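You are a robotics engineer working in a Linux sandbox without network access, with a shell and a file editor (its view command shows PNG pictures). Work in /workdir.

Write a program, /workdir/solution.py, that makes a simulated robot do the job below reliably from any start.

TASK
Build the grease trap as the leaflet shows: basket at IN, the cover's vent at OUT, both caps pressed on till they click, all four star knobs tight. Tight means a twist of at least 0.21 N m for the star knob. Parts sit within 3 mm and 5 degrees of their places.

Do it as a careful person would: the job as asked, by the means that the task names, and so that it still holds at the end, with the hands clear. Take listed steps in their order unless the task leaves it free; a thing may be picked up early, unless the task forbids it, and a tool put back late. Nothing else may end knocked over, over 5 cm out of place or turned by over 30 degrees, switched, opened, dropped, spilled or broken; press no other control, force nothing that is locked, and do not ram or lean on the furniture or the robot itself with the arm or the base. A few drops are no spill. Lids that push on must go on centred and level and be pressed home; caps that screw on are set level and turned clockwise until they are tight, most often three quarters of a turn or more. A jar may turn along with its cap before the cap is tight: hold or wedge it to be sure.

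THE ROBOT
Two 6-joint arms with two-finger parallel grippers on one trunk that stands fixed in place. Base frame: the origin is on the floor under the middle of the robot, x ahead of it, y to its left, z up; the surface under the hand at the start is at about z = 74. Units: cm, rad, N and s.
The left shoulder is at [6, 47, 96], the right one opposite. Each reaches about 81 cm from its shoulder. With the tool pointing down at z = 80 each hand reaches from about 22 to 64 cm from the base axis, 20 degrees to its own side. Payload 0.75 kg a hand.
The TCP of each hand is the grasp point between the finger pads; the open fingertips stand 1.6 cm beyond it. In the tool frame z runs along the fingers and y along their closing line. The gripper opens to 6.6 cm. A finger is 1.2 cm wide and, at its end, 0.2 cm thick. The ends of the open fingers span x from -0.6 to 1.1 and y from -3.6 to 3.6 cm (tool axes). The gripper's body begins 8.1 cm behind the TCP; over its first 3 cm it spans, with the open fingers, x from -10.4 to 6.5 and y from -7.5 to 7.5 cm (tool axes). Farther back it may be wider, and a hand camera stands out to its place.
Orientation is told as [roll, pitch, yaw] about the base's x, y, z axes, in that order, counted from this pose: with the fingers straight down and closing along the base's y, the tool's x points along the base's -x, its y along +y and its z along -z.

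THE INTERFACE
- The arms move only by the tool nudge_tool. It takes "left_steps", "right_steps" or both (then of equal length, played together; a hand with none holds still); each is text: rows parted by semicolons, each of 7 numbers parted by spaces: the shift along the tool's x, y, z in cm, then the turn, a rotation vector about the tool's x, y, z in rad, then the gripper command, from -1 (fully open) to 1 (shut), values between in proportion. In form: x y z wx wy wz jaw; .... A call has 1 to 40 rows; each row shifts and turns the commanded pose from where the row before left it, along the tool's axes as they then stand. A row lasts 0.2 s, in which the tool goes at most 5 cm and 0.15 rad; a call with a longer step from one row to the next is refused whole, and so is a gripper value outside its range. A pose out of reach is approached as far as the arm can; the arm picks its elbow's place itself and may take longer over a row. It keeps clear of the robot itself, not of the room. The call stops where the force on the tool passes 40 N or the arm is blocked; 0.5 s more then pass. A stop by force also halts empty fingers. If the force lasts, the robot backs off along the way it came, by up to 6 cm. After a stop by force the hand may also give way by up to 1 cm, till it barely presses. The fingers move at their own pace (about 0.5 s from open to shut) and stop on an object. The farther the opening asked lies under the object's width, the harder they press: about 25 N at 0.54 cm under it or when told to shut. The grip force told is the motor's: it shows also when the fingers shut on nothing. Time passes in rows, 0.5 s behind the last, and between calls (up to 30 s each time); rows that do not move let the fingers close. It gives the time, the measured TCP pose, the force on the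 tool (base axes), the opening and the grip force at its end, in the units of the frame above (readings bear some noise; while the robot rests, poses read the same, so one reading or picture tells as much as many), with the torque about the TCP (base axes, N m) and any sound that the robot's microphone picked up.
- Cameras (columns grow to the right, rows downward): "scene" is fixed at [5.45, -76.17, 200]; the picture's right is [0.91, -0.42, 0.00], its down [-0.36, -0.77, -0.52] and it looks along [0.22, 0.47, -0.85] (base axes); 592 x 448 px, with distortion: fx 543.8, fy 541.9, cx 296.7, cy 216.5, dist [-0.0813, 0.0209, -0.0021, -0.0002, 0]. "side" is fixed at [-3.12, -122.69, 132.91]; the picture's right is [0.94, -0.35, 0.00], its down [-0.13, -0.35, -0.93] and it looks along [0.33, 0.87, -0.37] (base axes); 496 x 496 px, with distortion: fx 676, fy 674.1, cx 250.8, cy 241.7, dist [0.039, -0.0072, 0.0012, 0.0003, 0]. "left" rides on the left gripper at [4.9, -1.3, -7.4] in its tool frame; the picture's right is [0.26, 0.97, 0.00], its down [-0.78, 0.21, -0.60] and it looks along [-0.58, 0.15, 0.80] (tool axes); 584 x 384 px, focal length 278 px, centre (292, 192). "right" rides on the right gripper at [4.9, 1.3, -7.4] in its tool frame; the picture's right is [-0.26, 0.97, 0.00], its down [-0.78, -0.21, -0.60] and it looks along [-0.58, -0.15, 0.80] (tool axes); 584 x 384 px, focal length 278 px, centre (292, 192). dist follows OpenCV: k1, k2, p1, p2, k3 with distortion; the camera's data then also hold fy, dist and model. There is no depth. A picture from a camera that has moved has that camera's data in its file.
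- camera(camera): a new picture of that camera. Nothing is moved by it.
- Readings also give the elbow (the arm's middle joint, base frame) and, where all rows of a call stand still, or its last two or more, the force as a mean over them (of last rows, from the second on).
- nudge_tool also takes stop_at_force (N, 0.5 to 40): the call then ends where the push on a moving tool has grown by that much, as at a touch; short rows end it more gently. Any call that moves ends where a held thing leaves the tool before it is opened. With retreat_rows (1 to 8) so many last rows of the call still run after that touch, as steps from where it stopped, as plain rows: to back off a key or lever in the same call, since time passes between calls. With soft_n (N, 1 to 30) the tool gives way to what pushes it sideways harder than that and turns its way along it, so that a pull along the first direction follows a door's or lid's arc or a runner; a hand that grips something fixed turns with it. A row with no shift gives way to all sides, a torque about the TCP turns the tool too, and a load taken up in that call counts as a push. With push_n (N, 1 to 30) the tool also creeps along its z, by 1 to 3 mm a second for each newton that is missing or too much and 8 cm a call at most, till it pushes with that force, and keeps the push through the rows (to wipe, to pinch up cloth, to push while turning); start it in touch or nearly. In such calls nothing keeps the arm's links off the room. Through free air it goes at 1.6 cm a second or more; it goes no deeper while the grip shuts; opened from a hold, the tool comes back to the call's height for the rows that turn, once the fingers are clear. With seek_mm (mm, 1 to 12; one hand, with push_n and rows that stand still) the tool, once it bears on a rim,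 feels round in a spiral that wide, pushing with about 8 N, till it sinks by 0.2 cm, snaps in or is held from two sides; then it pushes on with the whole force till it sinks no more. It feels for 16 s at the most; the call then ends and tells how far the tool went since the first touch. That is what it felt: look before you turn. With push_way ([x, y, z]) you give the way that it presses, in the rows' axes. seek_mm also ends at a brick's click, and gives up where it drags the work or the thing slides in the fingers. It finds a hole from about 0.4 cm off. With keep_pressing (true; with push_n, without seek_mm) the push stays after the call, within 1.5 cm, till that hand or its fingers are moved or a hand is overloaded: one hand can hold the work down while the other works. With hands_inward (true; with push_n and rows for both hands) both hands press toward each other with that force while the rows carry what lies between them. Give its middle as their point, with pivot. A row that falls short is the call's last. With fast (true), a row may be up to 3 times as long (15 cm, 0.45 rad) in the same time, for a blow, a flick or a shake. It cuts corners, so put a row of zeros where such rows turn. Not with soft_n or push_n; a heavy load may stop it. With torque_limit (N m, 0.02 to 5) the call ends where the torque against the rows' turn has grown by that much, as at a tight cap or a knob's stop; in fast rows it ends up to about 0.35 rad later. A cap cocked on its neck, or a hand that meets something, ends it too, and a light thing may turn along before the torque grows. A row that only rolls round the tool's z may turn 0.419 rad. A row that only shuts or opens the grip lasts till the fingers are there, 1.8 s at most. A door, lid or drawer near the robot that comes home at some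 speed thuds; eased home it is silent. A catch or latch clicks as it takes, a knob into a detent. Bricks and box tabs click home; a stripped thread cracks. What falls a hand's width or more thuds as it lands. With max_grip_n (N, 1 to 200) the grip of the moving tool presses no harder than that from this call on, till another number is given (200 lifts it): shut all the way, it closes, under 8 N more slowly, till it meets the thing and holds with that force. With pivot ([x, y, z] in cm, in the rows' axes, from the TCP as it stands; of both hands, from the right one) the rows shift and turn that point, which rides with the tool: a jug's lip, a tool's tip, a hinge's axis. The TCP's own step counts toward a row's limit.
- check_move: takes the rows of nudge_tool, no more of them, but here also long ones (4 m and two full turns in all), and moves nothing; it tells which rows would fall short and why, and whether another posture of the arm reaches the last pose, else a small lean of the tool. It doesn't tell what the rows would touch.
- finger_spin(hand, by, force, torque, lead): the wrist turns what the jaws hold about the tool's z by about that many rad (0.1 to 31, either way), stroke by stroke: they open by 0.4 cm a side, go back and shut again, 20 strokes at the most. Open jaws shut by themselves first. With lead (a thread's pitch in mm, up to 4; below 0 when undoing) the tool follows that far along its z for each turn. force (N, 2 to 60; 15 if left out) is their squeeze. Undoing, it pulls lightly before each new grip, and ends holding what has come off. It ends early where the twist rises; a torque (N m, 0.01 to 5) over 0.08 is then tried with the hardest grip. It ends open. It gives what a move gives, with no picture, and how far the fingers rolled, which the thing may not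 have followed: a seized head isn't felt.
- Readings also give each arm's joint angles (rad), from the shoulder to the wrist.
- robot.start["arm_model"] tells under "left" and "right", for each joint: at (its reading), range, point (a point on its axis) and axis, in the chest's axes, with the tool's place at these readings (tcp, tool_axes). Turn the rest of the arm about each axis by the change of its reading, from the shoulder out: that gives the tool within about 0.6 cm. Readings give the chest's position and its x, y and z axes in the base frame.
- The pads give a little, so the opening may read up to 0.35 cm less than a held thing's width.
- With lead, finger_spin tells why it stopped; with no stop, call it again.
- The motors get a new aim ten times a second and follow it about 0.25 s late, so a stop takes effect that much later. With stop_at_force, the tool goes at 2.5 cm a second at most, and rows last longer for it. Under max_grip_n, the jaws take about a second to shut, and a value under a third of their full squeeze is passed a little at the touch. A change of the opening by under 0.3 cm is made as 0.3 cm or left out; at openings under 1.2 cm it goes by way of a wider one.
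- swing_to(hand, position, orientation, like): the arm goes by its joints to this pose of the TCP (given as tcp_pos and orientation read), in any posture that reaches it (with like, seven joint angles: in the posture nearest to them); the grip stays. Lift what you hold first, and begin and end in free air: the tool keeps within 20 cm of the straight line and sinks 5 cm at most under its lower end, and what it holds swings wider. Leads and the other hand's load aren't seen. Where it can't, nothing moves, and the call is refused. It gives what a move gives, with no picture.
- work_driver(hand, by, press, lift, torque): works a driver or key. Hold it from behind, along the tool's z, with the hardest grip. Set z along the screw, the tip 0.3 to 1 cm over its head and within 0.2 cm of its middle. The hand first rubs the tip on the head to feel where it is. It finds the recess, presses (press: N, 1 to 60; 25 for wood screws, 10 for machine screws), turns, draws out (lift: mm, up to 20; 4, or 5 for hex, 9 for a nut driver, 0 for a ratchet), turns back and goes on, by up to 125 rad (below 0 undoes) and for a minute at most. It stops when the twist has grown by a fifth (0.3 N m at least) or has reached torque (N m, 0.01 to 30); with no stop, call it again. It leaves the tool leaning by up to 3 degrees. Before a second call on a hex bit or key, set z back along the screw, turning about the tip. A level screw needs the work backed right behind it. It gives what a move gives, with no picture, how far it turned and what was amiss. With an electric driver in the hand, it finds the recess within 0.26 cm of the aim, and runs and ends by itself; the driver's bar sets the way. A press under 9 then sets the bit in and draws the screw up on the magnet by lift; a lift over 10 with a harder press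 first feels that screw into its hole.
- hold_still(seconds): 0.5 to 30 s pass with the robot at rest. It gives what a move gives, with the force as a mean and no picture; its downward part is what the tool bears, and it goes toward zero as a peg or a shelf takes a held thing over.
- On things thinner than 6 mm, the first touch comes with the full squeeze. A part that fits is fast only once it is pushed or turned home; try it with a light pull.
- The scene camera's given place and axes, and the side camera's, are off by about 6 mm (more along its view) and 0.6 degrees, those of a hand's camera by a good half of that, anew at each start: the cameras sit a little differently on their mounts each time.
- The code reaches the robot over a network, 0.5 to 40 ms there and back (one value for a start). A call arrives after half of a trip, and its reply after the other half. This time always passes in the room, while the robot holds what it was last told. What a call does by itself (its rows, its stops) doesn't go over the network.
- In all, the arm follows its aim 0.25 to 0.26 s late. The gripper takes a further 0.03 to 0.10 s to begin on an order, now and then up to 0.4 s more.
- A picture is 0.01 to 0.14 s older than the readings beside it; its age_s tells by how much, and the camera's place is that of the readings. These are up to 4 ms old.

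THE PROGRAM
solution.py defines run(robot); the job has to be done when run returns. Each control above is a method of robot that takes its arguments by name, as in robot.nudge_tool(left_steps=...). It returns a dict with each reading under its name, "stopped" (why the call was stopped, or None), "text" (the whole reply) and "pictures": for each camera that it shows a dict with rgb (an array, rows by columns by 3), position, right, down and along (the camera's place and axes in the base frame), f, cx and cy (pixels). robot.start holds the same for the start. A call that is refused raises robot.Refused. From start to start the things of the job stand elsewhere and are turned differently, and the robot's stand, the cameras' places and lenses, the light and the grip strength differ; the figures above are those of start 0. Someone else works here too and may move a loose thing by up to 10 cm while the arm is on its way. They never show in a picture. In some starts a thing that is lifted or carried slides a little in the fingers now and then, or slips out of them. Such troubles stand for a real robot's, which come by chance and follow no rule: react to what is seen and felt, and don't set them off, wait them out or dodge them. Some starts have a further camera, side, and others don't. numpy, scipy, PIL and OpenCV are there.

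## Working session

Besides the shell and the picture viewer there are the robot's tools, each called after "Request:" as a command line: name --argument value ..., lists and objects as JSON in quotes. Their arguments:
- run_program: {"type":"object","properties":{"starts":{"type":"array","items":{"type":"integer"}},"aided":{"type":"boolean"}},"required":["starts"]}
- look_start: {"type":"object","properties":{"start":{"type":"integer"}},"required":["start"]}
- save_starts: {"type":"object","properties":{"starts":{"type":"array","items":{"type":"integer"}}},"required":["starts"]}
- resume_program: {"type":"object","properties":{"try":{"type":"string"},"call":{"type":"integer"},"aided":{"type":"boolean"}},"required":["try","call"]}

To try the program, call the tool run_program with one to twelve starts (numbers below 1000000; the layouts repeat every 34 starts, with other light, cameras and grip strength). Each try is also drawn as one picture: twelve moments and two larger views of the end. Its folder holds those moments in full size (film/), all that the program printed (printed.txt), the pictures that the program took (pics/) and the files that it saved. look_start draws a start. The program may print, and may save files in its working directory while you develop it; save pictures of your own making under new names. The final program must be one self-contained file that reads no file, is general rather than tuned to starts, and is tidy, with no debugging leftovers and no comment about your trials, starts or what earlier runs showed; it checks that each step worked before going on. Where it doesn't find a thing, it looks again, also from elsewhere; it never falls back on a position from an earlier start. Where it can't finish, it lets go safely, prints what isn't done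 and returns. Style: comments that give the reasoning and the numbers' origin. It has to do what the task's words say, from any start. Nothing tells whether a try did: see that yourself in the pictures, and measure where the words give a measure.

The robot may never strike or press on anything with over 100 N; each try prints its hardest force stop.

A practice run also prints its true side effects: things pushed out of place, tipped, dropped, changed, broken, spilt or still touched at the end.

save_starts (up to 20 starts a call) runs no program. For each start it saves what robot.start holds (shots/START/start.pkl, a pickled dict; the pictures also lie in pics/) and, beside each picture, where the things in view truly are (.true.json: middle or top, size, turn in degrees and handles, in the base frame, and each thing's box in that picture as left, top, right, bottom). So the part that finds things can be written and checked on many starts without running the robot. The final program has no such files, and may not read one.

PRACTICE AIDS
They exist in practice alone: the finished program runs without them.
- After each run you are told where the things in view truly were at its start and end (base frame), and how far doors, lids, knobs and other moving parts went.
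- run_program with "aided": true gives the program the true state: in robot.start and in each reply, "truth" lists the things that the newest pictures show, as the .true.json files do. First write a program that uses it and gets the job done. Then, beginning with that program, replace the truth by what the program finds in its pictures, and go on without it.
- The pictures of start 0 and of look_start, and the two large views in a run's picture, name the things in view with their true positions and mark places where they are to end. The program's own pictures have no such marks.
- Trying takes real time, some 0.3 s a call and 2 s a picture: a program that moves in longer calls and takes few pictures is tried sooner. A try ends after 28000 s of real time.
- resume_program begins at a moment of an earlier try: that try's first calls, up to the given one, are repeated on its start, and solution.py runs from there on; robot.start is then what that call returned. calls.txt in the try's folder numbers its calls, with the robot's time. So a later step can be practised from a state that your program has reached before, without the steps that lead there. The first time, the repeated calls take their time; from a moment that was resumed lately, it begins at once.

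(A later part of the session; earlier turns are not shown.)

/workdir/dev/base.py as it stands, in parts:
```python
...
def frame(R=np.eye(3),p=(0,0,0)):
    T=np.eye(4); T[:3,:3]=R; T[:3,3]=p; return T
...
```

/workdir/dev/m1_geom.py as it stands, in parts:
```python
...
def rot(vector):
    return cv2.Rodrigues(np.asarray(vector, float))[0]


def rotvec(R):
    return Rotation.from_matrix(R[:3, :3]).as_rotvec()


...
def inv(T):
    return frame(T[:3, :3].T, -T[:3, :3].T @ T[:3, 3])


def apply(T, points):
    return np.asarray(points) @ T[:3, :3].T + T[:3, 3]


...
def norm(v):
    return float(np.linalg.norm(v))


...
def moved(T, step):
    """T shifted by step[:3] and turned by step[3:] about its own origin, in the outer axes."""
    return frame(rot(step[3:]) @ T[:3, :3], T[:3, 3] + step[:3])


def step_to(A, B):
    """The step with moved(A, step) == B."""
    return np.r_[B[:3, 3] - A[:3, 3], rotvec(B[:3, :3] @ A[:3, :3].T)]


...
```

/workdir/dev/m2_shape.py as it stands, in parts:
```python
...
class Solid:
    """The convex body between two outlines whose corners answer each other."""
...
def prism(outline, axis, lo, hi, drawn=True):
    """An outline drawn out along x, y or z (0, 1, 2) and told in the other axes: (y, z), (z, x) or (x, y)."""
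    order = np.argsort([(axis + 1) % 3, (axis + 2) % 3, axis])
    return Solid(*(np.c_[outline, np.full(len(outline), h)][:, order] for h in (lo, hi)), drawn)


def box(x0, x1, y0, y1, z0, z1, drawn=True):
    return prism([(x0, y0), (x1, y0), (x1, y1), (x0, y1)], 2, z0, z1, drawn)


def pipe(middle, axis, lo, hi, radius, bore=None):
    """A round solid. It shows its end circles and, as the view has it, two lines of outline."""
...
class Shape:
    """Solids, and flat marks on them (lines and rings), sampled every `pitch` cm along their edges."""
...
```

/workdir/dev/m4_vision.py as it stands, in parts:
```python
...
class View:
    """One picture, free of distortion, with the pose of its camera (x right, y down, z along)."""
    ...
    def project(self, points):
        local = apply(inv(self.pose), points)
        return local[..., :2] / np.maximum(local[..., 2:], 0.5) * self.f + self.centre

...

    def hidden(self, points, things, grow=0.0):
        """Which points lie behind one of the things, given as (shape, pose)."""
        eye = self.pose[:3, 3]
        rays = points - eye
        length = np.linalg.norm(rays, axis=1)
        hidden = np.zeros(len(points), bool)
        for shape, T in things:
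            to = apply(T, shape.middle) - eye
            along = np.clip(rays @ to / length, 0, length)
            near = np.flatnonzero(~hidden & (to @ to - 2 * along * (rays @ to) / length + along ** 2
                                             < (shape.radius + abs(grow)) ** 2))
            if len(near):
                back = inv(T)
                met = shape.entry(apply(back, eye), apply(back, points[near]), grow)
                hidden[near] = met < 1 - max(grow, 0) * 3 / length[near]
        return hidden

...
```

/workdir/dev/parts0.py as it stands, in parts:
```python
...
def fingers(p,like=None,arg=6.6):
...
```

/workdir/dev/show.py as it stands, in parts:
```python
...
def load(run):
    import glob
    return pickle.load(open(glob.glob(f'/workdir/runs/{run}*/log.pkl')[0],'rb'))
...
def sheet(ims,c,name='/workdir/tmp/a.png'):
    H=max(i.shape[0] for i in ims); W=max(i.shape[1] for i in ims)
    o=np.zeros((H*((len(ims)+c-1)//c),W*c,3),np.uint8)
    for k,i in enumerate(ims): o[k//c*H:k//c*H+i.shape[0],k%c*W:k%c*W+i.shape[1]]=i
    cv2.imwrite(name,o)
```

View /workdir/tmp/a.png

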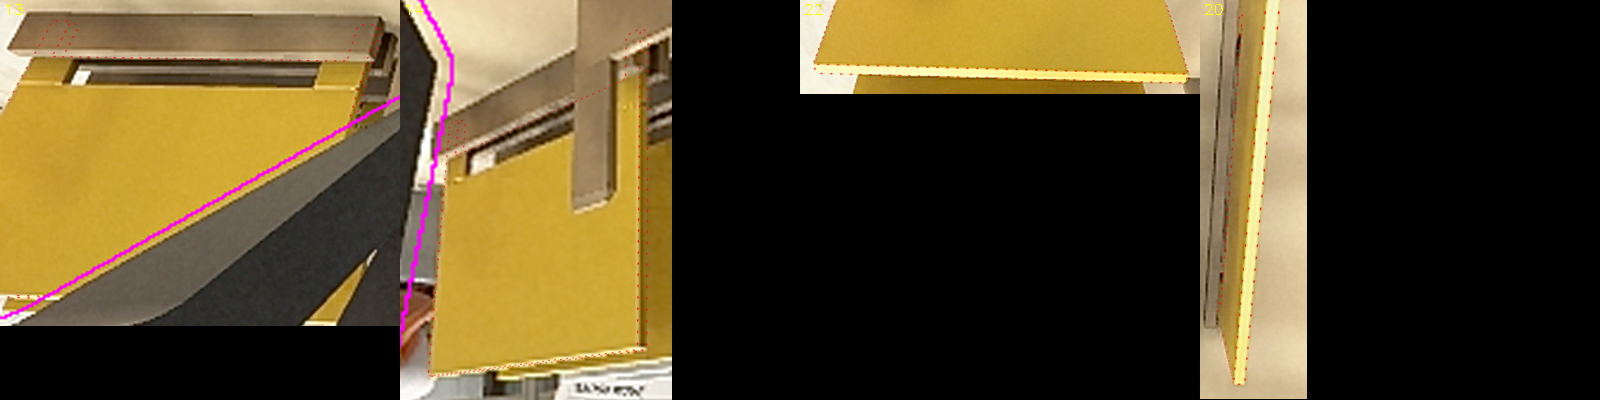

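```bash
cd /workdir; cat > dev/m3_parts.py <<'E'
from m2_shape import *
# ======================================================================================
# The kit. All sizes were measured by fitting these shapes to close pictures of the parts.
# Each frame has z up when the part is built in, and x along the flow, from IN to OUT.
# ======================================================================================
BOTH = (-1, 1)
TABLE = 74.0
RIM = 12.8                                      # top of the tank's walls and flanges
FLOOR = 0.3                                     # the walls are as thick
SLOTS = (-4.0, -1.1, 1.8, 4.7)
CRADLE = -8.5
NOTCH = 12.85                                   # middle of the end walls
STUDS = [(x, y) for x in (-10.0, 10.0) for y in (-8.9, 8.9)]
STUD_TOP = 14.4
RISER = -3.25                                   # the tee's upright pipe, from its plate
VENT = 9.6
LID = 0.5                                       # thickness of the cover


def tank_shape():
    solids, lines = [box(-13, 13, -8, 8, 0, FLOOR), box(7.43, 11.8, -0.3, 0.3, FLOOR, 1.45)], []
    solids += [pipe(stud, 2, RIM, STUD_TOP - 0.05, 0.29) for stud in STUDS]
    for s in BOTH:
        solids += [box(-13, 13, s * 7.7, s * 8, FLOOR, RIM), box(-13, 13, s * 8, s * 9.88, RIM - 0.4, RIM),
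                   box(s * 12.7, s * 13, -7.7, 7.7, FLOOR, 7)]
        lines.append(((-13, s * 8, RIM), (13, s * 8, RIM)))        # the seam between wall and flange
        for u in BOTH:
            solids.append(prism([(u * 1.85, 7), (u * 7.7, 7), (u * 7.7, RIM), (u * 2.1, RIM), (u * 1.85, 12.4)],
                                0, s * 12.7, s * 13))
            for x in SLOTS:                                        # ribs, flared at the top
                a, b = x + u * 0.3, x + u * 0.55
                solids += [prism(outline, 1, s * 7.1, s * 7.7) for outline in (
                    [(FLOOR, a), (11.9, a), (11.9, b), (FLOOR, b)],
                    [(11.9, a), (12.66, a + u * 0.22), (12.66, a + u * 0.32), (11.9, b)])]
        lean = s * np.array([0, 0.62, 0.74, 0.3])                  # the cradle's walls form a funnel
        heights = (FLOOR, 1.95, 1.95, FLOOR)
        solids += [prism(list(zip(heights, CRADLE + s * 3.02 + lean)), 1, -4.03, 4.03),
                   prism(list(zip(s * 5.63 + lean, heights)), 0, CRADLE - 2.5, CRADLE + 2.5)]
    return Shape(solids, 0.8, lines)


def basket_shape():
    solids = [box(-2.9, 2.9, -5.5, 5.5, 0, 0.25), box(-0.6, 0.6, -5.5, 5.5, 10.7, 11.8)]
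    for s in BOTH:
        solids += [box(s * 2.65, s * 2.9, -5.5, 5.5, 0.25, 6), box(-2.65, 2.65, s * 5.25, s * 5.5, 0.25, 6),
                   box(-0.6, 0.6, s * 5.2, s * 5.5, 6, 10.7)]
    return Shape(solids, 0.4)


def plate_shape(low, high):
    """A baffle that is open between these heights."""
    solids = [box(-0.2, 0.2, s * 5.55, s * 7.55, low, high) for s in BOTH]
    solids += [box(-0.2, 0.2, -7.55, 7.55, a, b) for a, b in ((0, low), (high, 12.2)) if b > a]
    return Shape(solids, 0.4)


def fitting_shape(*inner):
    """A plate with a groove for the tank's wall and a stub outside (+x), and what it has inside."""
    cheeks = [prism([(0, s * 0.55), (6.4, s * 0.55), (6.4, s * 0.21), (0.5, s * 0.21), (0, s * 0.47)], 1, -2.6, 2.6)
              for s in BOTH]
    return Shape([box(-0.21, 0.21, -1.8, 1.8, 0.6, 6.4), *cheeks, pipe((0, 2.6), 0, 0.55, 2.6, 1.6, 1.38), *inner],
                 0.25)


def cover_shape():
    solids = [box(-13, 13, -9.9, 9.9, 0, LID), box(-4.45, 4.45, -0.68, 0.68, 3.0, 4.05),
              *(box(s * 3.05, s * 4.15, -0.6, 0.6, LID, 3.0) for s in BOTH),
              pipe((VENT, 0), 2, LID, 0.85, 1.5), pipe((VENT, 0), 2, 0.85, 1.85, 1.02, 0.72)]
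    label = [(-6.05, -6.53, LID), (6.05, -6.53, LID), (6.05, -3.5, LID), (-6.05, -3.5, LID)]
    return Shape(solids, 0.5, list(zip(label, np.roll(label, 1, 0))),
                 [(np.array([*stud, LID]), 2, 0.35) for stud in STUDS])


def knob_shape():
    lobes = np.array([(1.52, 0.14), (0.96, 0.56), (-0.96, 0.56), (-1.52, 0.14)])
    lobes = np.vstack([lobes, -lobes])
    solids = [prism(lobes @ rot(Z * k * np.pi / 3)[:2, :2], 2, 0.6, 1.6) for k in range(3)]
    return Shape(solids + [pipe((0, 0), 2, 0, 0.6, 0.8)], 0.15, rings=[(1.6 * Z, 2, 0.28)])


def rack_shape():
    """The board with the four plate slots and the two notched stands for the pipes."""
    solids = [box(-13, 13, -16, 16, 0, 0.8)]
    solids += [box(x + s * 0.4, x + s * 0.8, -0.5, 15.5, 0.8, 2.8) for x in RACK_SLOTS for s in BOTH]
    for x, notch, top in ((-8.0, 2.6, 6.3), (7.25, 6.4, 10.25)):
        solids.append(box(x - 0.15, x + 0.15, -12.4, -5.6, 0.8, notch))
        solids += [box(x - 0.15, x + 0.15, -9 + s * 1.85, -9 + s * 3.4, notch, top) for s in BOTH]
    return Shape(solids, 0.5)


RACK_SLOTS = (-10.55, -6.95, -3.35, 0.25)
SHAPES = {
    "tank": tank_shape(),
    "basket": basket_shape(),
    "weir plate": plate_shape(7.15, 10.2),
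    "scum plate": plate_shape(0, 3.5),
    "inlet pipe": fitting_shape(pipe((0, 2.6), 0, -2.6, -0.55, 1.6, 1.38)),
    "outlet tee": fitting_shape(pipe((0, 2.6), 0, -1.8, -0.55, 1.6), pipe((RISER, 0), 2, -4.8, 4.6, 1.6, 1.38)),
    "rodding cap": Shape([pipe((0, 0), 2, 0.7, 2.3, 1.83), pipe((0, 0), 2, 0, 0.7, 1.3)], 0.2),
    "cover": cover_shape(),
    "star knob": knob_shape(),
    "vent cap": Shape([pipe((0, 0), 2, 0, 1.6, 1.42)], 0.2),
    "rack": rack_shape(),
    "board": Shape([box(-14, 14, -16, 16, 0, 0.8)], 0.8),
}
E
cat > dev/m5_arm.py <<'E'
from m4_vision import *
from m3_parts import *
# ======================================================================================
# The arms. Lengths and ranges are those of robot.start["arm_model"], the hand's from its pictures.
# ======================================================================================
DOWN = np.diag([-1.0, 1.0, -1.0])               # the tool's axes at orientation [0, 0, 0]
UPPER_ARM, FOREARM, HAND, KINK = 30.58, 30.0, 20.0, 0.1958
# The joints: waist, shoulder, elbow, forearm roll, wrist pitch, hand roll. The limits keep clear of the stops,
# of the stretched elbow and of the straight wrist, where small moves of the tool need large ones of the joints.
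LOWEST = np.array([-2.0, -1.6, KINK + 0.40, -2.3, 0.22, -2.92])
HIGHEST = np.array([2.4, 1.14, 2.85, 2.3, 2.08, 2.92])
# Friction holds each joint this far (rad) behind its aim, as seen in slow moves to and fro.
PLAY = np.array([7.0, 13.0, 14.0, 8.0, 5.0, 6.0]) / 1000
OPEN = 6.6


def chain(side, q):
    """The tool's pose, and a point on and the way of each joint's axis; side is 1 for right, -1 for left."""
    waist = rot(Z * side * q[0])
    shoulder = np.array([6, -47 * side, 96.0])
    elbow = shoulder + waist @ [UPPER_ARM * np.sin(q[1] + KINK), 0, UPPER_ARM * np.cos(q[1] + KINK)]
    forearm = waist @ rot(Y * (q[1] + q[2])) @ rot(Z * side * q[3])
    wrist = elbow + FOREARM * forearm[:, 2]
    hand = forearm @ rot(Y * q[4]) @ rot(Z * side * q[5])
    axes = [side * Z, waist[:, 1], waist[:, 1], side * forearm[:, 2], forearm[:, 1], side * hand[:, 2]]
    return (frame(hand, wrist + HAND * hand[:, 2]), np.array([shoulder, shoulder, elbow, wrist, wrist, wrist]),
            np.array(axes))


def angles(side, T):
    """Joint angles, elbow up, for tool poses (..., 4, 4); beyond reach the elbow comes out straight."""
    wrist = T[..., :3, 3] - HAND * T[..., :3, 2] - [6, -47 * side, 96]
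    length = np.linalg.norm(wrist, axis=-1)
    waist = np.arctan2(wrist[..., 1], wrist[..., 0])
    lean = np.arctan2(np.hypot(wrist[..., 0], wrist[..., 1]), wrist[..., 2])
    upper, fore = (np.arccos(np.clip((a * a + length ** 2 - b * b) / (2 * a * length), -1, 1))
                   for a, b in ((UPPER_ARM, FOREARM), (FOREARM, UPPER_ARM)))
    c, s = np.cos(waist)[..., None], np.sin(waist)[..., None]
    out, across, up = c * T[..., 0, :3] + s * T[..., 1, :3], c * T[..., 1, :3] - s * T[..., 0, :3], T[..., 2, :3]
    c, s = np.cos(lean + fore)[..., None], np.sin(lean + fore)[..., None]
    under, along = c * out - s * up, s * out + c * up
    return np.stack([side * waist, lean - upper - KINK, upper + fore + KINK,
                     side * np.arctan2(across[..., 2], under[..., 2]), np.arccos(np.clip(along[..., 2], -1, 1)),
                     side * np.arctan2(along[..., 1], -along[..., 0])], -1)


def finger_outline(side, opening, z, x0, x1, inner, outer):
    return [(x, side * (opening / 2 + y), z) for x, y in ((x1, inner), (x1, outer), (x0, outer), (x0, inner))]


# Cross sections of a finger: z, x from and to, and its inner and outer face counted from the pad.
FINGER = ((1.59, -0.03, 0.98, 0, 0.11), (-3.0, -1.7, 1.85, 0.457, 2.24), (-4.3, -2.3, 2.4, 0.55, 2.95),
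          (-6.6, -2.65, 2.65, 0.7, 2.95))


def finger_solids(opening):
    return [Solid(finger_outline(s, opening, *a), finger_outline(s, opening, *b), drawn=False)
            for s in BOTH for a, b in zip(FINGER, FINGER[1:])]


def finger_tips(opening):
    """The tapered ends of the fingers, by which a hand's camera finds its own place on the hand."""
    solids = finger_solids(opening)[::3]
    return Shape(solids, 0.15, [line for s in solids for line in (*zip(*s.ends), s.ends[0][[0, 3]])])


class Arm:
    """One arm. The motors' readings are off by a few degrees, but by the same few all through a run:
    with `offsets` added they give the true joint angles `q` and the true pose `tool`."""

    def __init__(self, robot, name):
        self.robot, self.name, self.side = robot, name, 1 if name == "right" else -1
        self.shoulder = np.array([6, -47 * self.side, 96.0])
        self.offsets = np.zeros(6)
        self.lag = np.zeros(6)                  # how far each joint's aim is ahead of the joint
        self.jaw = OPEN                         # the opening asked for
        self.held = None
        self.note(robot.start)
        self.told_mount = inv(self.read) @ View(robot.start["pictures"][name]).pose
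        self.mount = self.told_mount

    def note(self, reply):
        self.reply = reply
        orientation = Rotation.from_euler("xyz", reply[self.name + "_orientation"]).as_matrix()
        self.read = frame(orientation @ DOWN, reply[self.name + "_tcp_pos"])
        self.opening = reply[self.name + "_opening"]
        self.force = np.array(reply[self.name + "_ft_force"])

    @property
    def q(self):
        return angles(self.side, self.read) + self.offsets

    @property
    def tool(self):
        return chain(self.side, self.q)[0]

    def joints(self, T):
        return angles(self.side, T)

    def margin(self, T):
        """How far (rad) the joints are from their limits at these poses; below 0 they are out of reach."""
        q = self.joints(T) - self.offsets
        return np.minimum(q - LOWEST, HIGHEST - q).min(-1)

    def picture(self):
        picture = self.robot.camera(camera=self.name)["pictures"][self.name]
        view = View(picture)
        self.read = view.pose @ inv(self.told_mount)
        view.arm, view.read, view.opening = self, self.read, self.opening
        self.pose_view(view)
        return view

    def pose_view(self, view):
        """Give a picture of this arm its true camera pose, and blank out the fingers."""
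        view.tool = chain(self.side, angles(self.side, view.read) + self.offsets)[0]
        view.pose = view.tool @ self.mount
        view.free[:] = True
        view.blank([apply(view.tool, solid.corners) for solid in finger_solids(view.opening)], 3)

    def send(self, rows, **options):
        """Rows of shift and turn, at most 40 to a call, till one is stopped."""
        jaw = 1 - 2 * self.jaw / OPEN
        lines = [" ".join(f"{v:.5f}" for v in (*row, jaw)) for row in rows]
        for k in range(0, len(lines), 40):
            self.note(self.robot.nudge_tool(**{self.name + "_steps": ";".join(lines[k:k + 40])}, **options))
            if self.reply["stopped"]:
                return False
        return True

    def follow(self, path, pace=3.0, rest=1, **options):
        """Go through joint angles at `pace` cm a row. Each joint's aim leads by the play on the side it moves
        to; so the tool arrives within about a millimetre instead of a centimetre. False if it was stopped."""
        start = self.q
        path = np.array([start, *path])
        lags, last = [self.lag], start
        for q in path[1:]:
            moves = np.abs(q - last) > 0.0008           # half a step of the encoders
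            lags.append(np.where(moves, np.sign(q - last) * PLAY, lags[-1]))
            last = np.where(moves, q, last)
        aims = path - self.offsets + lags
        # Time the rows by the larger of the tool's way and turn; the last ones slow down, so nothing overshoots.
        poses = [chain(self.side, q)[0] for q in aims]
        gaps = [max(norm(b[:3, 3] - a[:3, 3]) / pace, norm(rotvec(inv(a) @ b)) / (0.045 * pace), 1e-6)
                for a, b in zip(poses, poses[1:])]
        times = np.r_[0, np.cumsum(gaps)]
        ends = [t for t in (0.45, times[-1] - 0.6, times[-1] - 0.15) if 0 < t < times[-1] > 1.2] + [times[-1]]
        if times[-1] > 1.2:
            ends = [*np.linspace(ends[0], ends[1], int(ends[1] - ends[0]) + 2), *ends[2:]]
        rows, pose = [], poses[0]
        for t in ends:
            aim = chain(self.side, [np.interp(t, times, column) for column in aims.T])[0]
            step = inv(pose) @ aim
            parts = int(max(norm(step[:3, 3]) / 4.9, norm(rotvec(step)) / 0.148)) + 1
            spin = rotvec(step) / parts
            rows += [np.r_[rot(-k * spin) @ step[:3, 3] / parts, spin] for k in range(parts)]
            pose = aim
        done = self.send(rows + [np.zeros(6)] * rest, **options)
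        # A joint that has not stirred has taken up only as much play as its aim has moved.
        stuck = (np.abs(self.q - start) < 0.002) & (np.abs(path - start).max(0) < 0.02)
        self.lag = np.clip(lags[-1] + stuck * (path[-1] - self.q), -PLAY, PLAY) if done else np.zeros(6)
        return done

    def line(self, *poses):
        """Joint angles along straight lines from the tool's pose through these."""
        return self.joints(lines_through(self.tool, *poses))

    def move(self, *poses, **options):
        return self.follow(self.line(*poses), **options)

    def settle(self, T, within=0.08, point=(0, 0, 0)):
        """Correct the pose till this point of the tool is within so many cm of its place."""
        for _ in range(4):
            if norm(apply(self.tool, point) - apply(T, point)) < within and norm(rotvec(inv(T) @ self.tool)) < 0.01:
                break
            self.follow([self.joints(T)], pace=1.0)

    def grip(self, opening, force=200):
        self.jaw = opening
        self.send([np.zeros(6)] * 3, max_grip_n=force)


def lines_through(*poses, every=1.5):
    """Poses along straight lines through these, the first left out."""
    out = []
    for A, B in zip(poses, poses[1:]):
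        step = step_to(A, B)
        n = int(max(norm(step[:3]) / every, norm(step[3:]) / (0.07 * every))) + 1
        out += [moved(A, step * (k + 1) / n) for k in range(n)]
    return np.array(out)
E
python - <<'E'
import re
s=open('/workdir/dev/m4_vision.py').read()
s=s.replace('''    def hidden(self, points''','''    def silhouette(self, bodies):
        """The pixels that convex bodies cover, each given by its corners."""
        mask = np.zeros(self.free.shape, np.uint8)
        for corners in bodies:
            if ((corners - self.pose[:3, 3]) @ self.pose[:3, 2]).max() > 0.5:
                cv2.fillConvexPoly(mask, cv2.convexHull(np.rint(self.project(corners)).astype(np.int32)), 1)
        return mask

    def blank(self, bodies, rim):
        self.free &= cv2.dilate(self.silhouette(bodies), np.ones((2 * rim + 1, 2 * rim + 1), np.uint8)) == 0

    def hidden(self, points''')
open('/workdir/dev/m4_vision.py','w').write(s)
E
cat > solution.py <<'E'
import sys; sys.path.insert(0,'/workdir/dev')
from m5_arm import *
np.set_printoptions(precision=2,suppress=True,linewidth=200)
def run(robot):
    sys.stdout=open('out.txt','w')
    rng=np.random.default_rng(0)
    for name,c in(('right',(42,-8,100)),('left',(35,30,98))):
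        a=Arm(robot,name); print(a.told_mount)
        T=frame(rot(Z*a.side*0.7)@DOWN,c)
        a.move(T); print('big',step_to(T,a.tool)[:3],(a.joints(T)-a.q)*1000,a.reply['clock'])
        for k in range(30):
            T=moved(a.tool,np.r_[rng.normal(size=3)*(1.0 if k%2 else 0.25),rng.normal(size=3)*0.01]) if k%6 else moved(frame(rot(Z*a.side*0.7)@DOWN,c),np.r_[rng.normal(size=3)*3,rng.normal(size=3)*0.1])
            q0=a.q; l0=a.lag.copy(); a.follow([a.joints(T)],pace=1.0)
            print('err',step_to(T,a.tool)[:3],'ask',np.rint((a.joints(T)-q0)*1000),'rev',1*(np.sign(l0)!=np.sign(a.joints(T)-q0)),'short',np.rint((a.joints(T)-a.q)*1000*np.sign(a.joints(T)-q0)),a.force)
        r0=a.read; a.picture(); print(step_to(r0,a.read))
    print(a.reply['text'])
E
```

```text
(no output)
```

Request:
run_program --starts '[16]' --aided true

```text
start 16: the program ran to its end; ended at 106 s after 64 calls; force stops 0; side effects: none; picture: runs/009_start16/film.png
truly, at the start (base frame, cm): grease trap tank middle [44.8, 5.1, 81.2], turned -86.0 degrees; strainer basket middle [59.9, -35.8, 80.7], turned -142.0 degrees; weir plate middle [52.5, -13.4, 80.9], turned -90.0 degrees; scum plate middle [52.5, -20.6, 80.9], turned -90.0 degrees; weir plate middle [52.5, -17.0, 80.9], turned -90.0 degrees; scum plate middle [52.5, -24.2, 80.9], turned -90.0 degrees; inlet pipe middle [36.0, -15.9, 79.2], turned -90.0 degrees; outlet tee middle [28.8, -35.4, 76.8], turned 92.0 degrees; grease trap cover middle [50.5, 40.0, 76.8], turned -90.0 degrees; rodding cap middle [32.5, 35.5, 75.9], turned -180.0 degrees; star knob middle [36.3, 59.4, 74.8], turned -79.0 degrees; star knob middle [29.7, 58.6, 74.8], turned 66.0 degrees; star knob middle [36.6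, 47.5, 75.6], turned 176.0 degrees; star knob middle [29.3, 44.1, 75.6], turned -38.0 degrees; vent cap middle [31.5, 28.4, 75.6], turned 179.0 degrees; lid board middle [45.0, 40.0, 74.4], turned -90.0 degrees
truly, at the end (base frame, cm): grease trap tank middle [44.8, 5.1, 81.2], turned -86.0 degrees; strainer basket middle [59.9, -35.8, 80.7], turned -142.0 degrees; weir plate middle [52.5, -13.4, 80.9], turned -90.0 degrees; scum plate middle [52.5, -20.6, 80.9], turned -90.0 degrees; weir plate middle [52.5, -17.0, 80.9], turned -90.0 degrees; scum plate middle [52.5, -24.2, 80.9], turned -90.0 degrees; inlet pipe middle [36.0, -15.9, 79.2], turned -90.0 degrees; outlet tee middle [28.8, -35.4, 76.8], turned 92.0 degrees; grease trap cover middle [50.5, 40.0, 76.8], turned -90.0 degrees; rodding cap middle [32.5, 35.5, 75.9], turned -180.0 degrees; star knob middle [36.3, 59.4, 74.8], turned -79.0 degrees; star knob middle [29.7, 58.6, 74.8], turned 66.0 degrees; star knob middle [36.6, 47.5, 75.6], turned 176.0 degrees; star knob middle [29.3, 44.1, 75.6], turned -38.0 degrees; vent cap middle [31.5, 28.4, 75.6], turned 179.0 degrees; trap parts board middle [45.0, -23.9, 79.1], turned -90.0 degrees
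```

```bash
cd /workdir; cat $(ls -d runs/* | tail -1)/out.txt | cut -c1-200
```

```text
[[-0.25 -0.78 -0.58  4.81]
 [ 0.97 -0.2  -0.15  1.33]
 [-0.   -0.6   0.8  -7.51]
 [ 0.    0.    0.    1.  ]]
big [ 0.04 -0.04 -0.08] [  5.21  -8.66  12.76 -11.14 -11.82   3.49] 2.4
err [ 0.    0.01 -0.43] ask [  7. -46.  16. -43. -22. -36.] rev [1 1 1 1 1 0] short [ -4.   1. -13. -10. -10.   2.] [ 9.4 10.5  3.5]
err [ 0.08 -0.04  0.45] ask [  -1.  105. -165.  -14.   65.   -7.] rev [1 1 1 0 1 0] short [ -0.  -3. -20.  -3. -13.  -5.] [-9.3 -9.8 -4.9]
err [-0.06  0.07 -0.53] ask [ 11. -36.  77.  -9. -38.  14.] rev [1 1 1 0 1 1] short [ -1.  -0. -19.   3. -14.  -3.] [10.7 11.1  2.9]
err [-0.1   0.11  0.55] ask [  6.  55. -97.   4.  27.   1.] rev [0 1 1 1 1 0] short [ -1.  -9. -36.  -4. -25.  -4.] [ -9.4 -10.6  -3.5]
err [ 0.11 -0.17  0.01] ask [  1.  18. -28. -10.  13.  -5.] rev [0 0 0 1 0 1] short [ 1.  9. 16. -9. 10.  3.] [ -8.  -10.   -3.5]
err [-0.23  0.22 -0.51] ask [ 10. -73. 141.   6. -69.  12.] rev [0 1 1 1 1 1] short [ -2.   2. -13. -11.  -9.   6.] [10.4 11.2  3.5]
err [ 0.06 -0.19  0.04] ask [ -19. -294.  432.   81. -287. -116.] rev [1 0 0 0 0 1] short [-4. -6. -8. -2. -4.  0.] [6.6 8.1 2.3]
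err [0.01 0.13 0.42] ask [ -15.   75. -132.   15.   70.  -32.] rev [0 1 1 0 1 0] short [  1.   1. -12.  -1.  -5.  -2.] [-7.4 -7.1 -3.4]
err [ 0.17 -0.14 -0.02] ask [  1.  35. -62.  -7.  37.  -6.] rev [1 0 0 1 0 0] short [ -0.  -2.  -3. -11.  -2.   6.] [-8.3 -8.2 -3.9]
err [-0.01  0.   -0.38] ask [ 27. -37.  49. -10. -26.  32.] rev [1 1 1 0 1 1] short [ -1.   2. -10.  -3.  -7.   2.] [8.5 9.  1.5]
err [ 0.03 -0.06  0.37] ask [-2. -6. -6. -1. 17.  1.] rev [1 0 1 0 1 0] short [-1. -2. -9. -1. -8. -2.] [-0.2  0.1 -3.2]
err [ 0.08  0.03 -0.04] ask [  -1.  135. -253.  -13.  135.  -11.] rev [0 1 0 0 0 1] short [-2.  0.  2.  5.  5. -4.] [-8.1 -9.6 -5. ]
err [-0.76 -0.76 -1.77] ask [ -32.  268. -516. -161.  459.  -33.] rev [0 0 0 0 0 0] short [  1.  35. 111.   4.  60.   4.] [6.7 8.  1.7]
err [-1.1  -1.08  0.47] ask [  26.   64. -111.  -10.   53.   25.] rev [1 0 0 0 0 1] short [ -2.  50.  59.   3.  24. -16.] [-4.  -3.9 -1.5]
err [-0.08  0.26 -0.52] ask [  6. -80. 151.  10. -85.   5.] rev [0 1 1 1 1 0] short [-2. 10.  1. -8. -2.  2.] [ 9.1 10.4  3.9]
err [-0.26 -0.5   0.3 ] ask [  24.  118. -209.  -10.   98.   -4.] rev [0 1 1 1 1 1] short [-2. 50. 82. -9. 40.  4.] [-3.4 -3.8 -1.1]
err [0.04 0.   0.11] ask [ -0.  -2.  17.  -6.  -3. -12.] rev [1 1 1 0 1 0] short [-0. 47. 98. -6. 50. -7.] [-0.1 -1.5 -2. ]
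err [ 0.07 -0.05 -0.53] ask [  -5. -128.  222.   -8.  -90.    0.] rev [1 0 0 0 0 1] short [-3. 15.  9.  4.  9.  3.] [ 8.5 10.4  3.3]
err [-0.23  0.08  0.06] ask [  75. -299.  713.  184. -495.  254.] rev [1 0 0 1 0 1] short [ -4.  -8. -12.  -2. -10.  -1.] [7.  9.4 0.8]
err [0.18 0.08 0.41] ask [-25. -10. -31.  12.  40. -37.] rev [1 0 1 0 1 1] short [ -4.   3. -19.  -4. -11.  -0.] [-0.4  1.5 -2.7]
err [ 0.06 -0.1  -0.02] ask [  3.  21. -36. -10.  25.  11.] rev [1 1 0 1 0 1] short [ -3.   5.  10. -13.   8.  -5.] [-4.9 -6.8 -2.1]
err [ 0.01 -0.2  -0.36] ask [ 32. -25.  60. -15. -32.  30.] rev [0 1 1 0 1 0] short [ 3.  2. -8.  0. -0.  9.] [6.4 8.3 1.8]
err [-0.15  0.22  0.29] ask [ -5.  13. -21.  18.   8. -17.] rev [1 1 1 1 1 1] short [  1.   2.  -6. -11.  -2.   2.] [-6.1 -7.3 -2.5]
err [-0.21 -0.16 -0.31] ask [ 52. -14.  12.   5.   0.  48.] rev [1 1 1 0 0 1] short [ -2.  -1. -11.   1.  -1.  -8.] [5.7 9.  2.2]
err [0.53 0.49 0.52] ask [-180.  143.  -64.  -78. -126. -242.] rev [1 1 1 1 1 1] short [ -0. -12. -37.  -3.   5.  -7.] [-5.9 -4.7 -0.3]
err [-0.15 -0.36 -0.48] ask [  7.   1.  26.  -5. -22.  24.] rev [1 0 1 0 0 1] short [  1.  -0. -15.  -3.   1.   2.] [1.8 0.5 2. ]
err [0.   0.15 0.38] ask [  3.  21. -27. -12.  28.   6.] rev [0 0 1 0 1 0] short [-1.  5. -4.  2.  1. -7.] [-6.5 -7.9 -1.3]
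err [ 0.02  0.07 -0.05] ask [  5. -28. -12.   0.  42.  16.] rev [0 1 0 1 0 0] short [ -1.   8. -12.   2. -10.   4.] [-0.2  0.3 -3.5]
err [-0.09  0.    0.04] ask [ -6.  25. -54.   8.  33. -12.] rev [1 1 0 1 0 1] short [ -2.   7.  11. -10.   8.   0.] [-8.1 -7.6 -2.5]
err [ 0.18 -0.31 -0.06] ask [ -8.  -1.  52.  -8. -72.   0.] rev [0 1 1 1 1 1] short [-3. -2. -5. -9. -1.  6.] [6.6 7.4 1.6]
[ 0.08 -0.02  0.    0.   -0.   -0.  ]
[[ 0.26 -0.78 -0.58  4.87]
 [ 0.97  0.2   0.16 -1.25]
 [-0.   -0.6   0.8  -7.39]
 [ 0.    0.    0.    1.  ]]
big [-0.04  0.15 -0.21] [-2.24  1.3  -8.83  9.59  7.07 -1.92] 55.5
err [ 0.2  -0.07  0.57] ask [ 90.  -5. -63.  -1.  22. 145.] rev [0 0 1 0 1 1] short [  1.  -1. -18.  -2. -14.   3.] [ 0.7  1.  -3.8]
err [-0.15  0.17 -0.51] ask [-22. -52.  48.  -5. -15. -34.] rev [1 0 1 0 1 1] short [ -1.  -1. -18.  -1. -13.   2.] [ 4.7 -3.8  1.4]
err [ 0.18 -0.4   0.06] ask [  8.   7.  -5. -22.  -3.   7.] rev [1 1 1 0 0 1] short [ -7. -10. -13.  -0.   1.  -4.] [-3.5  3.9 -2. ]
err [-0.15  0.43 -0.07] ask [ -4. -29.  55.  -5. -43.   7.] rev [1 1 1 0 0 0] short [-11. -10. -12.   5.  -0.   7.] [ 3.7 -3.7  1. ]
err [ 0.09 -0.31  0.4 ] ask [ -5.   0.  -1.   7. -10.   8.] rev [0 1 1 1 0 0] short [  2.   2. -11.  -7.   2.  -9.] [ 0.7  1.1 -2.7]
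err [-0.25  0.02 -0.33] ask [-61. -29.  58.  -0. -29. -55.] rev [0 0 1 1 0 1] short [ 2.  1. -9.  3. -1. -5.] [ 4.7 -3.8  1.2]
err [0.32 0.06 0.1 ] ask [ 181.  268. -169. -232.  179.  -25.] rev [1 1 1 1 1 0] short [ -0. -10. -14. -14. -12.  -2.] [-4.4  4.1 -1.8]
err [-0.14  0.05 -0.05] ask [ -0. -12.  37.  -4.  -8.   2.] rev [1 1 1 0 1 1] short [  1. -11. -14.   1. -14.   2.] [ 5.  -4.3  0. ]
err [ 0.08 -0.43 -0.06] ask [-4.  5. -4. 21. -1.  4.] rev [1 1 1 1 0 0] short [  1. -11. -15. -13.   4. -11.] [-3.8  3.1 -1.5]
err [-0.07  0.52 -0.21] ask [ 55.   1.  62. -11. -79.  68.] rev [1 0 1 1 0 0] short [  2.   0. -12. -13.   2.   7.] [0.1 0.2 2.7]
err [ 0.02 -0.23  0.22] ask [-13.  11. -24.  15.  18. -22.] rev [1 0 1 1 1 1] short [-0.  3. -7. -9. -2.  4.] [-4.9  2.9 -0.9]
err [0.   0.29 0.02] ask [-51. -59.  88.  -2. -47. -43.] rev [0 1 1 1 1 0] short [-3. -7. -9. -7. -4. -6.] [ 4.4 -4.3 -0.3]
err [-0.08 -0.37 -0.2 ] ask [ -93.    9. -301.  138.  119.   52.] rev [0 1 1 1 1 1] short [  3. -12.  -9. -12.  -6.  -3.] [-5.7  3.  -2. ]
err [0.02 0.26 0.08] ask [-39. -67. 108.  -3. -56. -37.] rev [0 1 1 1 1 1] short [  2.  -7.  -6. -15.  -3.   4.] [ 4.5 -5.   0.3]
err [0.02 0.02 0.02] ask [ -1. -11.  19.  -7. -22.  -6.] rev [0 0 0 0 0 0] short [-2. -1. -0.  3. -1. -6.] [ 4.9 -4.6  0.5]
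err [ 0.09 -0.35  0.06] ask [-68.  55. -41.   9. -37. -66.] rev [0 1 1 1 0 0] short [ -1.  -5. -10. -16.   1.  -3.] [-5.1  1.9 -1.7]
err [0.01 0.2  0.08] ask [ 10.  12.  -4. -11.   4.   8.] rev [1 0 0 1 1 1] short [ -1.   3.   2. -12.  -1.  -0.] [-4.1  3.6 -1. ]
err [-0.16  0.17 -0.39] ask [  19.   24.   72.  -12. -103.   24.] rev [0 0 1 0 1 0] short [-1. -6. -7. -6.  2. -2.] [0.5 0.7 2.4]
err [-0.05 -0.19  0.28] ask [-133. -186.  253.  308.  -28. -163.] rev [1 1 0 1 0 1] short [ -2. -13.  -6. -14.  -8.  -4.] [ 4.8 -3.3  0.5]
err [ 0.03  0.27 -0.01] ask [  0. -39.  52.  -7. -25.   7.] rev [1 0 0 1 0 1] short [ 3. -4. -4. -9. -2. -2.] [ 4.6 -2.4 -0.8]
err [-0.12 -0.26  0.08] ask [-34.  -0.  -0.  42.  -2. -52.] rev [0 0 1 1 0 1] short [  2.   0.  -2. -12.   4.  -2.] [ 2.2 -1.9 -0.5]
err [ 0.39 -0.01 -0.1 ] ask [25.  2. -5. -6. -3. 23.] rev [1 1 1 1 0 1] short [ -4. -14. -13. -15.  -0.  -9.] [-3.8  2.3 -0.9]
err [-0.14  0.09 -0.08] ask [  8.   5. -15.  -6.   2.   8.] rev [0 0 0 0 1 0] short [ 5. -1.  3.  6. -5.  8.] [-4.8  2.7 -1.3]
err [-0.19 -0.2   0.1 ] ask [-10. -48.  39.   2.  -1.  -8.] rev [1 1 1 1 1 1] short [ 5. -9. -7. -6. -6.  8.] [ 4.5 -2.6 -0.3]
err [ 0.28  0.13 -0.11] ask [  87.  211. -390. -173.  220.   53.] rev [1 1 1 1 1 1] short [  1. -13. -13. -11. -10.   4.] [-4.6  3.2 -1.6]
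err [-0.09 -0.25  0.04] ask [ 30.  28. -57.   4.  31.  27.] rev [0 0 0 1 0 0] short [  0.   0.  -0. -14.   1.  -2.] [-2.7  1.7 -0.4]
err [ 0.13 -0.03  0.21] ask [-0. -7. -1. 10. -9. -0.] rev [1 1 0 0 1 1] short [-0. -4. -2.  1. -4. -0.] [ 1.3  0.4 -3.3]
err [ 0.12  0.04 -0.18] ask [-31.  34. -34.  13.  -6. -34.] rev [1 1 0 0 0 1] short [-4. -6. -1. -4. -1. -8.] [-4.4  2.1 -1.9]
err [-0.    0.16 -0.1 ] ask [  2.  16.  -9. -20.  -1.  -4.] rev [1 0 0 1 0 0] short [ -3.   3.   8. -14.  -7.  -1.] [-5.2  3.  -1.7]
err [-0.28 -0.05  0.06] ask [-17.  51. -56.   2.  14.  -7.] rev [1 0 0 1 1 0] short [ -1.   2.   1. -10. -10.   3.] [-6.5  2.2 -2.8]
[-0.04 -0.02  0.02 -0.    0.    0.  ]
clock: 106.2
left_tcp_pos: [41.75, 28.27, 99.12]
left_orientation: [-0.042, -0.023, -0.735]
left_ft_force: [-6.5, 2.2, -2.8]
left_torque: [-0.01, -0.1, 0.04]
left_opening: 6.59
left_gripper_force: 0.0
left_joint angles: [0.459, 0.161, 0.0, 1.597, 0.047, 1.374, -0.286]
left_elbow: [15.61, 42.31, 124.7]
right_tcp_pos: [43.86, -9.43, 94.36]
right_orientation: [-0.086, -0.052, 0.785]
right_ft_force: [0.5, 1.1, 0.0]
right_torque: [0.03, 0.0, 0.0]
right_opening: 6.59
right_gripper_force: 0.1
right_joint angles: [0.815, 0.628, 0.0, 1.028, -0.089, 1.438, 0.04]
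right_elbow: [21.4, -30.7, 116.8]
left joints allow a turn about the tool's z of: [2.618, -3.316]
chest position: [0.0, 0.01, 96.01]
chest axes: [[1.0, 0.0, 0.0], [0.0, 1.0, 0.0], [0.0, 0.0, 1.0]]
```

```bash
cd /workdir; cat > solution.py <<'E'
import sys,pickle; sys.path.insert(0,'/workdir/dev')
from m5_arm import *
np.set_printoptions(precision=2,suppress=True,linewidth=200)
def run(robot):
    sys.stdout=open('out.txt','w')
    rng=np.random.default_rng(0); out=[]
    for name,c in(('right',(38,-14,98)),('left',(42,22,98))):
        a=Arm(robot,name); cmd=a.read
        def go(qs):
            nonlocal cmd
            rows=[]
            for q in qs:
                T=chain(a.side,q)[0]; s=inv(cmd)@T; rows.append(np.r_[s[:3,3],rotvec(s)]); cmd=T
            a.send(rows+[np.zeros(6)]*2)
        home=a.joints(frame(rot(Z*a.side*0.7)@DOWN,c)); go(np.linspace(a.joints(cmd),home,40)[1:])
        for n in(2,8):
          for k in range(36):
            q0=a.joints(cmd); q1=home+rng.normal(size=6)*0.025; before=a.q
            s=np.sin(np.linspace(0,np.pi/2,n+1)[1:])
            go([q0+(q1-q0)*t for t in s])
            out.append((name,n,q0,q1,before,a.q,a.reply))
            print(n,'dc',np.rint((q1-q0)*1000),'lag',np.rint((q1-a.q)*1000),a.force,a.reply[name+'_torque'])
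    pickle.dump(out,open('o.pkl','wb'))
E
```

```text
(no output)
```

Request:
run_program --starts '[16]' --aided true

```text
start 16: the program ran to its end; ended at 298 s after 148 calls; force stops 0; side effects: none; picture: runs/010_start16/film.png
truly, at the start (base frame, cm): grease trap tank middle [44.8, 5.1, 81.2], turned -86.0 degrees; strainer basket middle [59.9, -35.8, 80.7], turned -142.0 degrees; weir plate middle [52.5, -13.4, 80.9], turned -90.0 degrees; scum plate middle [52.5, -20.6, 80.9], turned -90.0 degrees; weir plate middle [52.5, -17.0, 80.9], turned -90.0 degrees; scum plate middle [52.5, -24.2, 80.9], turned -90.0 degrees; inlet pipe middle [36.0, -15.9, 79.2], turned -90.0 degrees; outlet tee middle [28.8, -35.4, 76.8], turned 92.0 degrees; grease trap cover middle [50.5, 40.0, 76.8], turned -90.0 degrees; rodding cap middle [32.5, 35.5, 75.9], turned -180.0 degrees; star knob middle [36.3, 59.4, 74.8], turned -79.0 degrees; star knob middle [29.7, 58.6, 74.8], turned 66.0 degrees; star knob middle [36.6, 47.5, 75.6], turned 176.0 degrees; star knob middle [29.3, 44.1, 75.6], turned -38.0 degrees; vent cap middle [31.5, 28.4, 75.6], turned 179.0 degrees; lid board middle [45.0, 40.0, 74.4], turned -90.0 degrees
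truly, at the end (base frame, cm): grease trap tank middle [44.8, 5.1, 81.2], turned -86.0 degrees; strainer basket middle [59.9, -35.8, 80.7], turned -142.0 degrees; weir plate middle [52.5, -13.4, 80.9], turned -90.0 degrees; scum plate middle [52.5, -20.6, 80.9], turned -90.0 degrees; weir plate middle [52.5, -17.0, 80.9], turned -90.0 degrees; scum plate middle [52.5, -24.2, 80.9], turned -90.0 degrees; inlet pipe middle [36.0, -15.9, 79.2], turned -90.0 degrees; outlet tee middle [28.8, -35.4, 76.8], turned 92.0 degrees; grease trap cover middle [50.5, 40.0, 76.8], turned -90.0 degrees; rodding cap middle [32.5, 35.5, 75.9], turned -180.0 degrees; star knob middle [36.3, 59.4, 74.8], turned -79.0 degrees; star knob middle [29.7, 58.6, 74.8], turned 66.0 degrees; star knob middle [36.6, 47.5, 75.6], turned 176.0 degrees; star knob middle [29.3, 44.1, 75.6], turned -38.0 degrees; vent cap middle [31.5, 28.4, 75.6], turned 179.0 degrees; trap parts board middle [45.0, -23.9, 79.1], turned -90.0 degrees
```

```bash
cd /workdir; cat > tmp/plot.py <<'E'
import cv2,numpy as np
def panel(series,xr,yr,title='',W=280,H=200):
    im=np.full((H,W,3),255,np.uint8); cols=[(0,0,220),(200,0,0),(0,150,0),(0,0,0),(200,0,200),(0,150,200)]
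    f=lambda x,y:(int((x-xr[0])/(xr[1]-xr[0])*W),int(H-(y-yr[0])/(yr[1]-yr[0])*H))
    cv2.line(im,f(xr[0],0),f(xr[1],0),(180,)*3); cv2.line(im,f(0,yr[0]),f(0,yr[1]),(180,)*3)
    for k,(x,y) in enumerate(series):
        for a,b in zip(x,y): cv2.circle(im,f(a,b),2,cols[k%6],-1)
    cv2.putText(im,title,(3,12),0,.4,(0,0,0)); cv2.rectangle(im,(0,0),(W-1,H-1),(0,0,0)); return im
E
python - <<'E'
import sys,pickle,glob; sys.path[:0]=['dev','tmp']
from show import *; from plot import panel
o=pickle.load(open(sorted(glob.glob('runs/*/o.pkl'))[-1],'rb')); ims=[]
for h in('right','left'):
    for j in range(6):
        S=[]
        for n in(2,8):
            d=[e for e in o if e[0]==h and e[1]==n]
            S.append(([1000*(e[3]-e[4])[j] for e in d],[1000*(e[3]-e[5])[j] for e in d]))
        ims.append(panel(S,(-80,80),(-30,30),f'{h} {j} x+-80 y+-30'))
sheet(ims,6)
E
```

```text
(no output)
```

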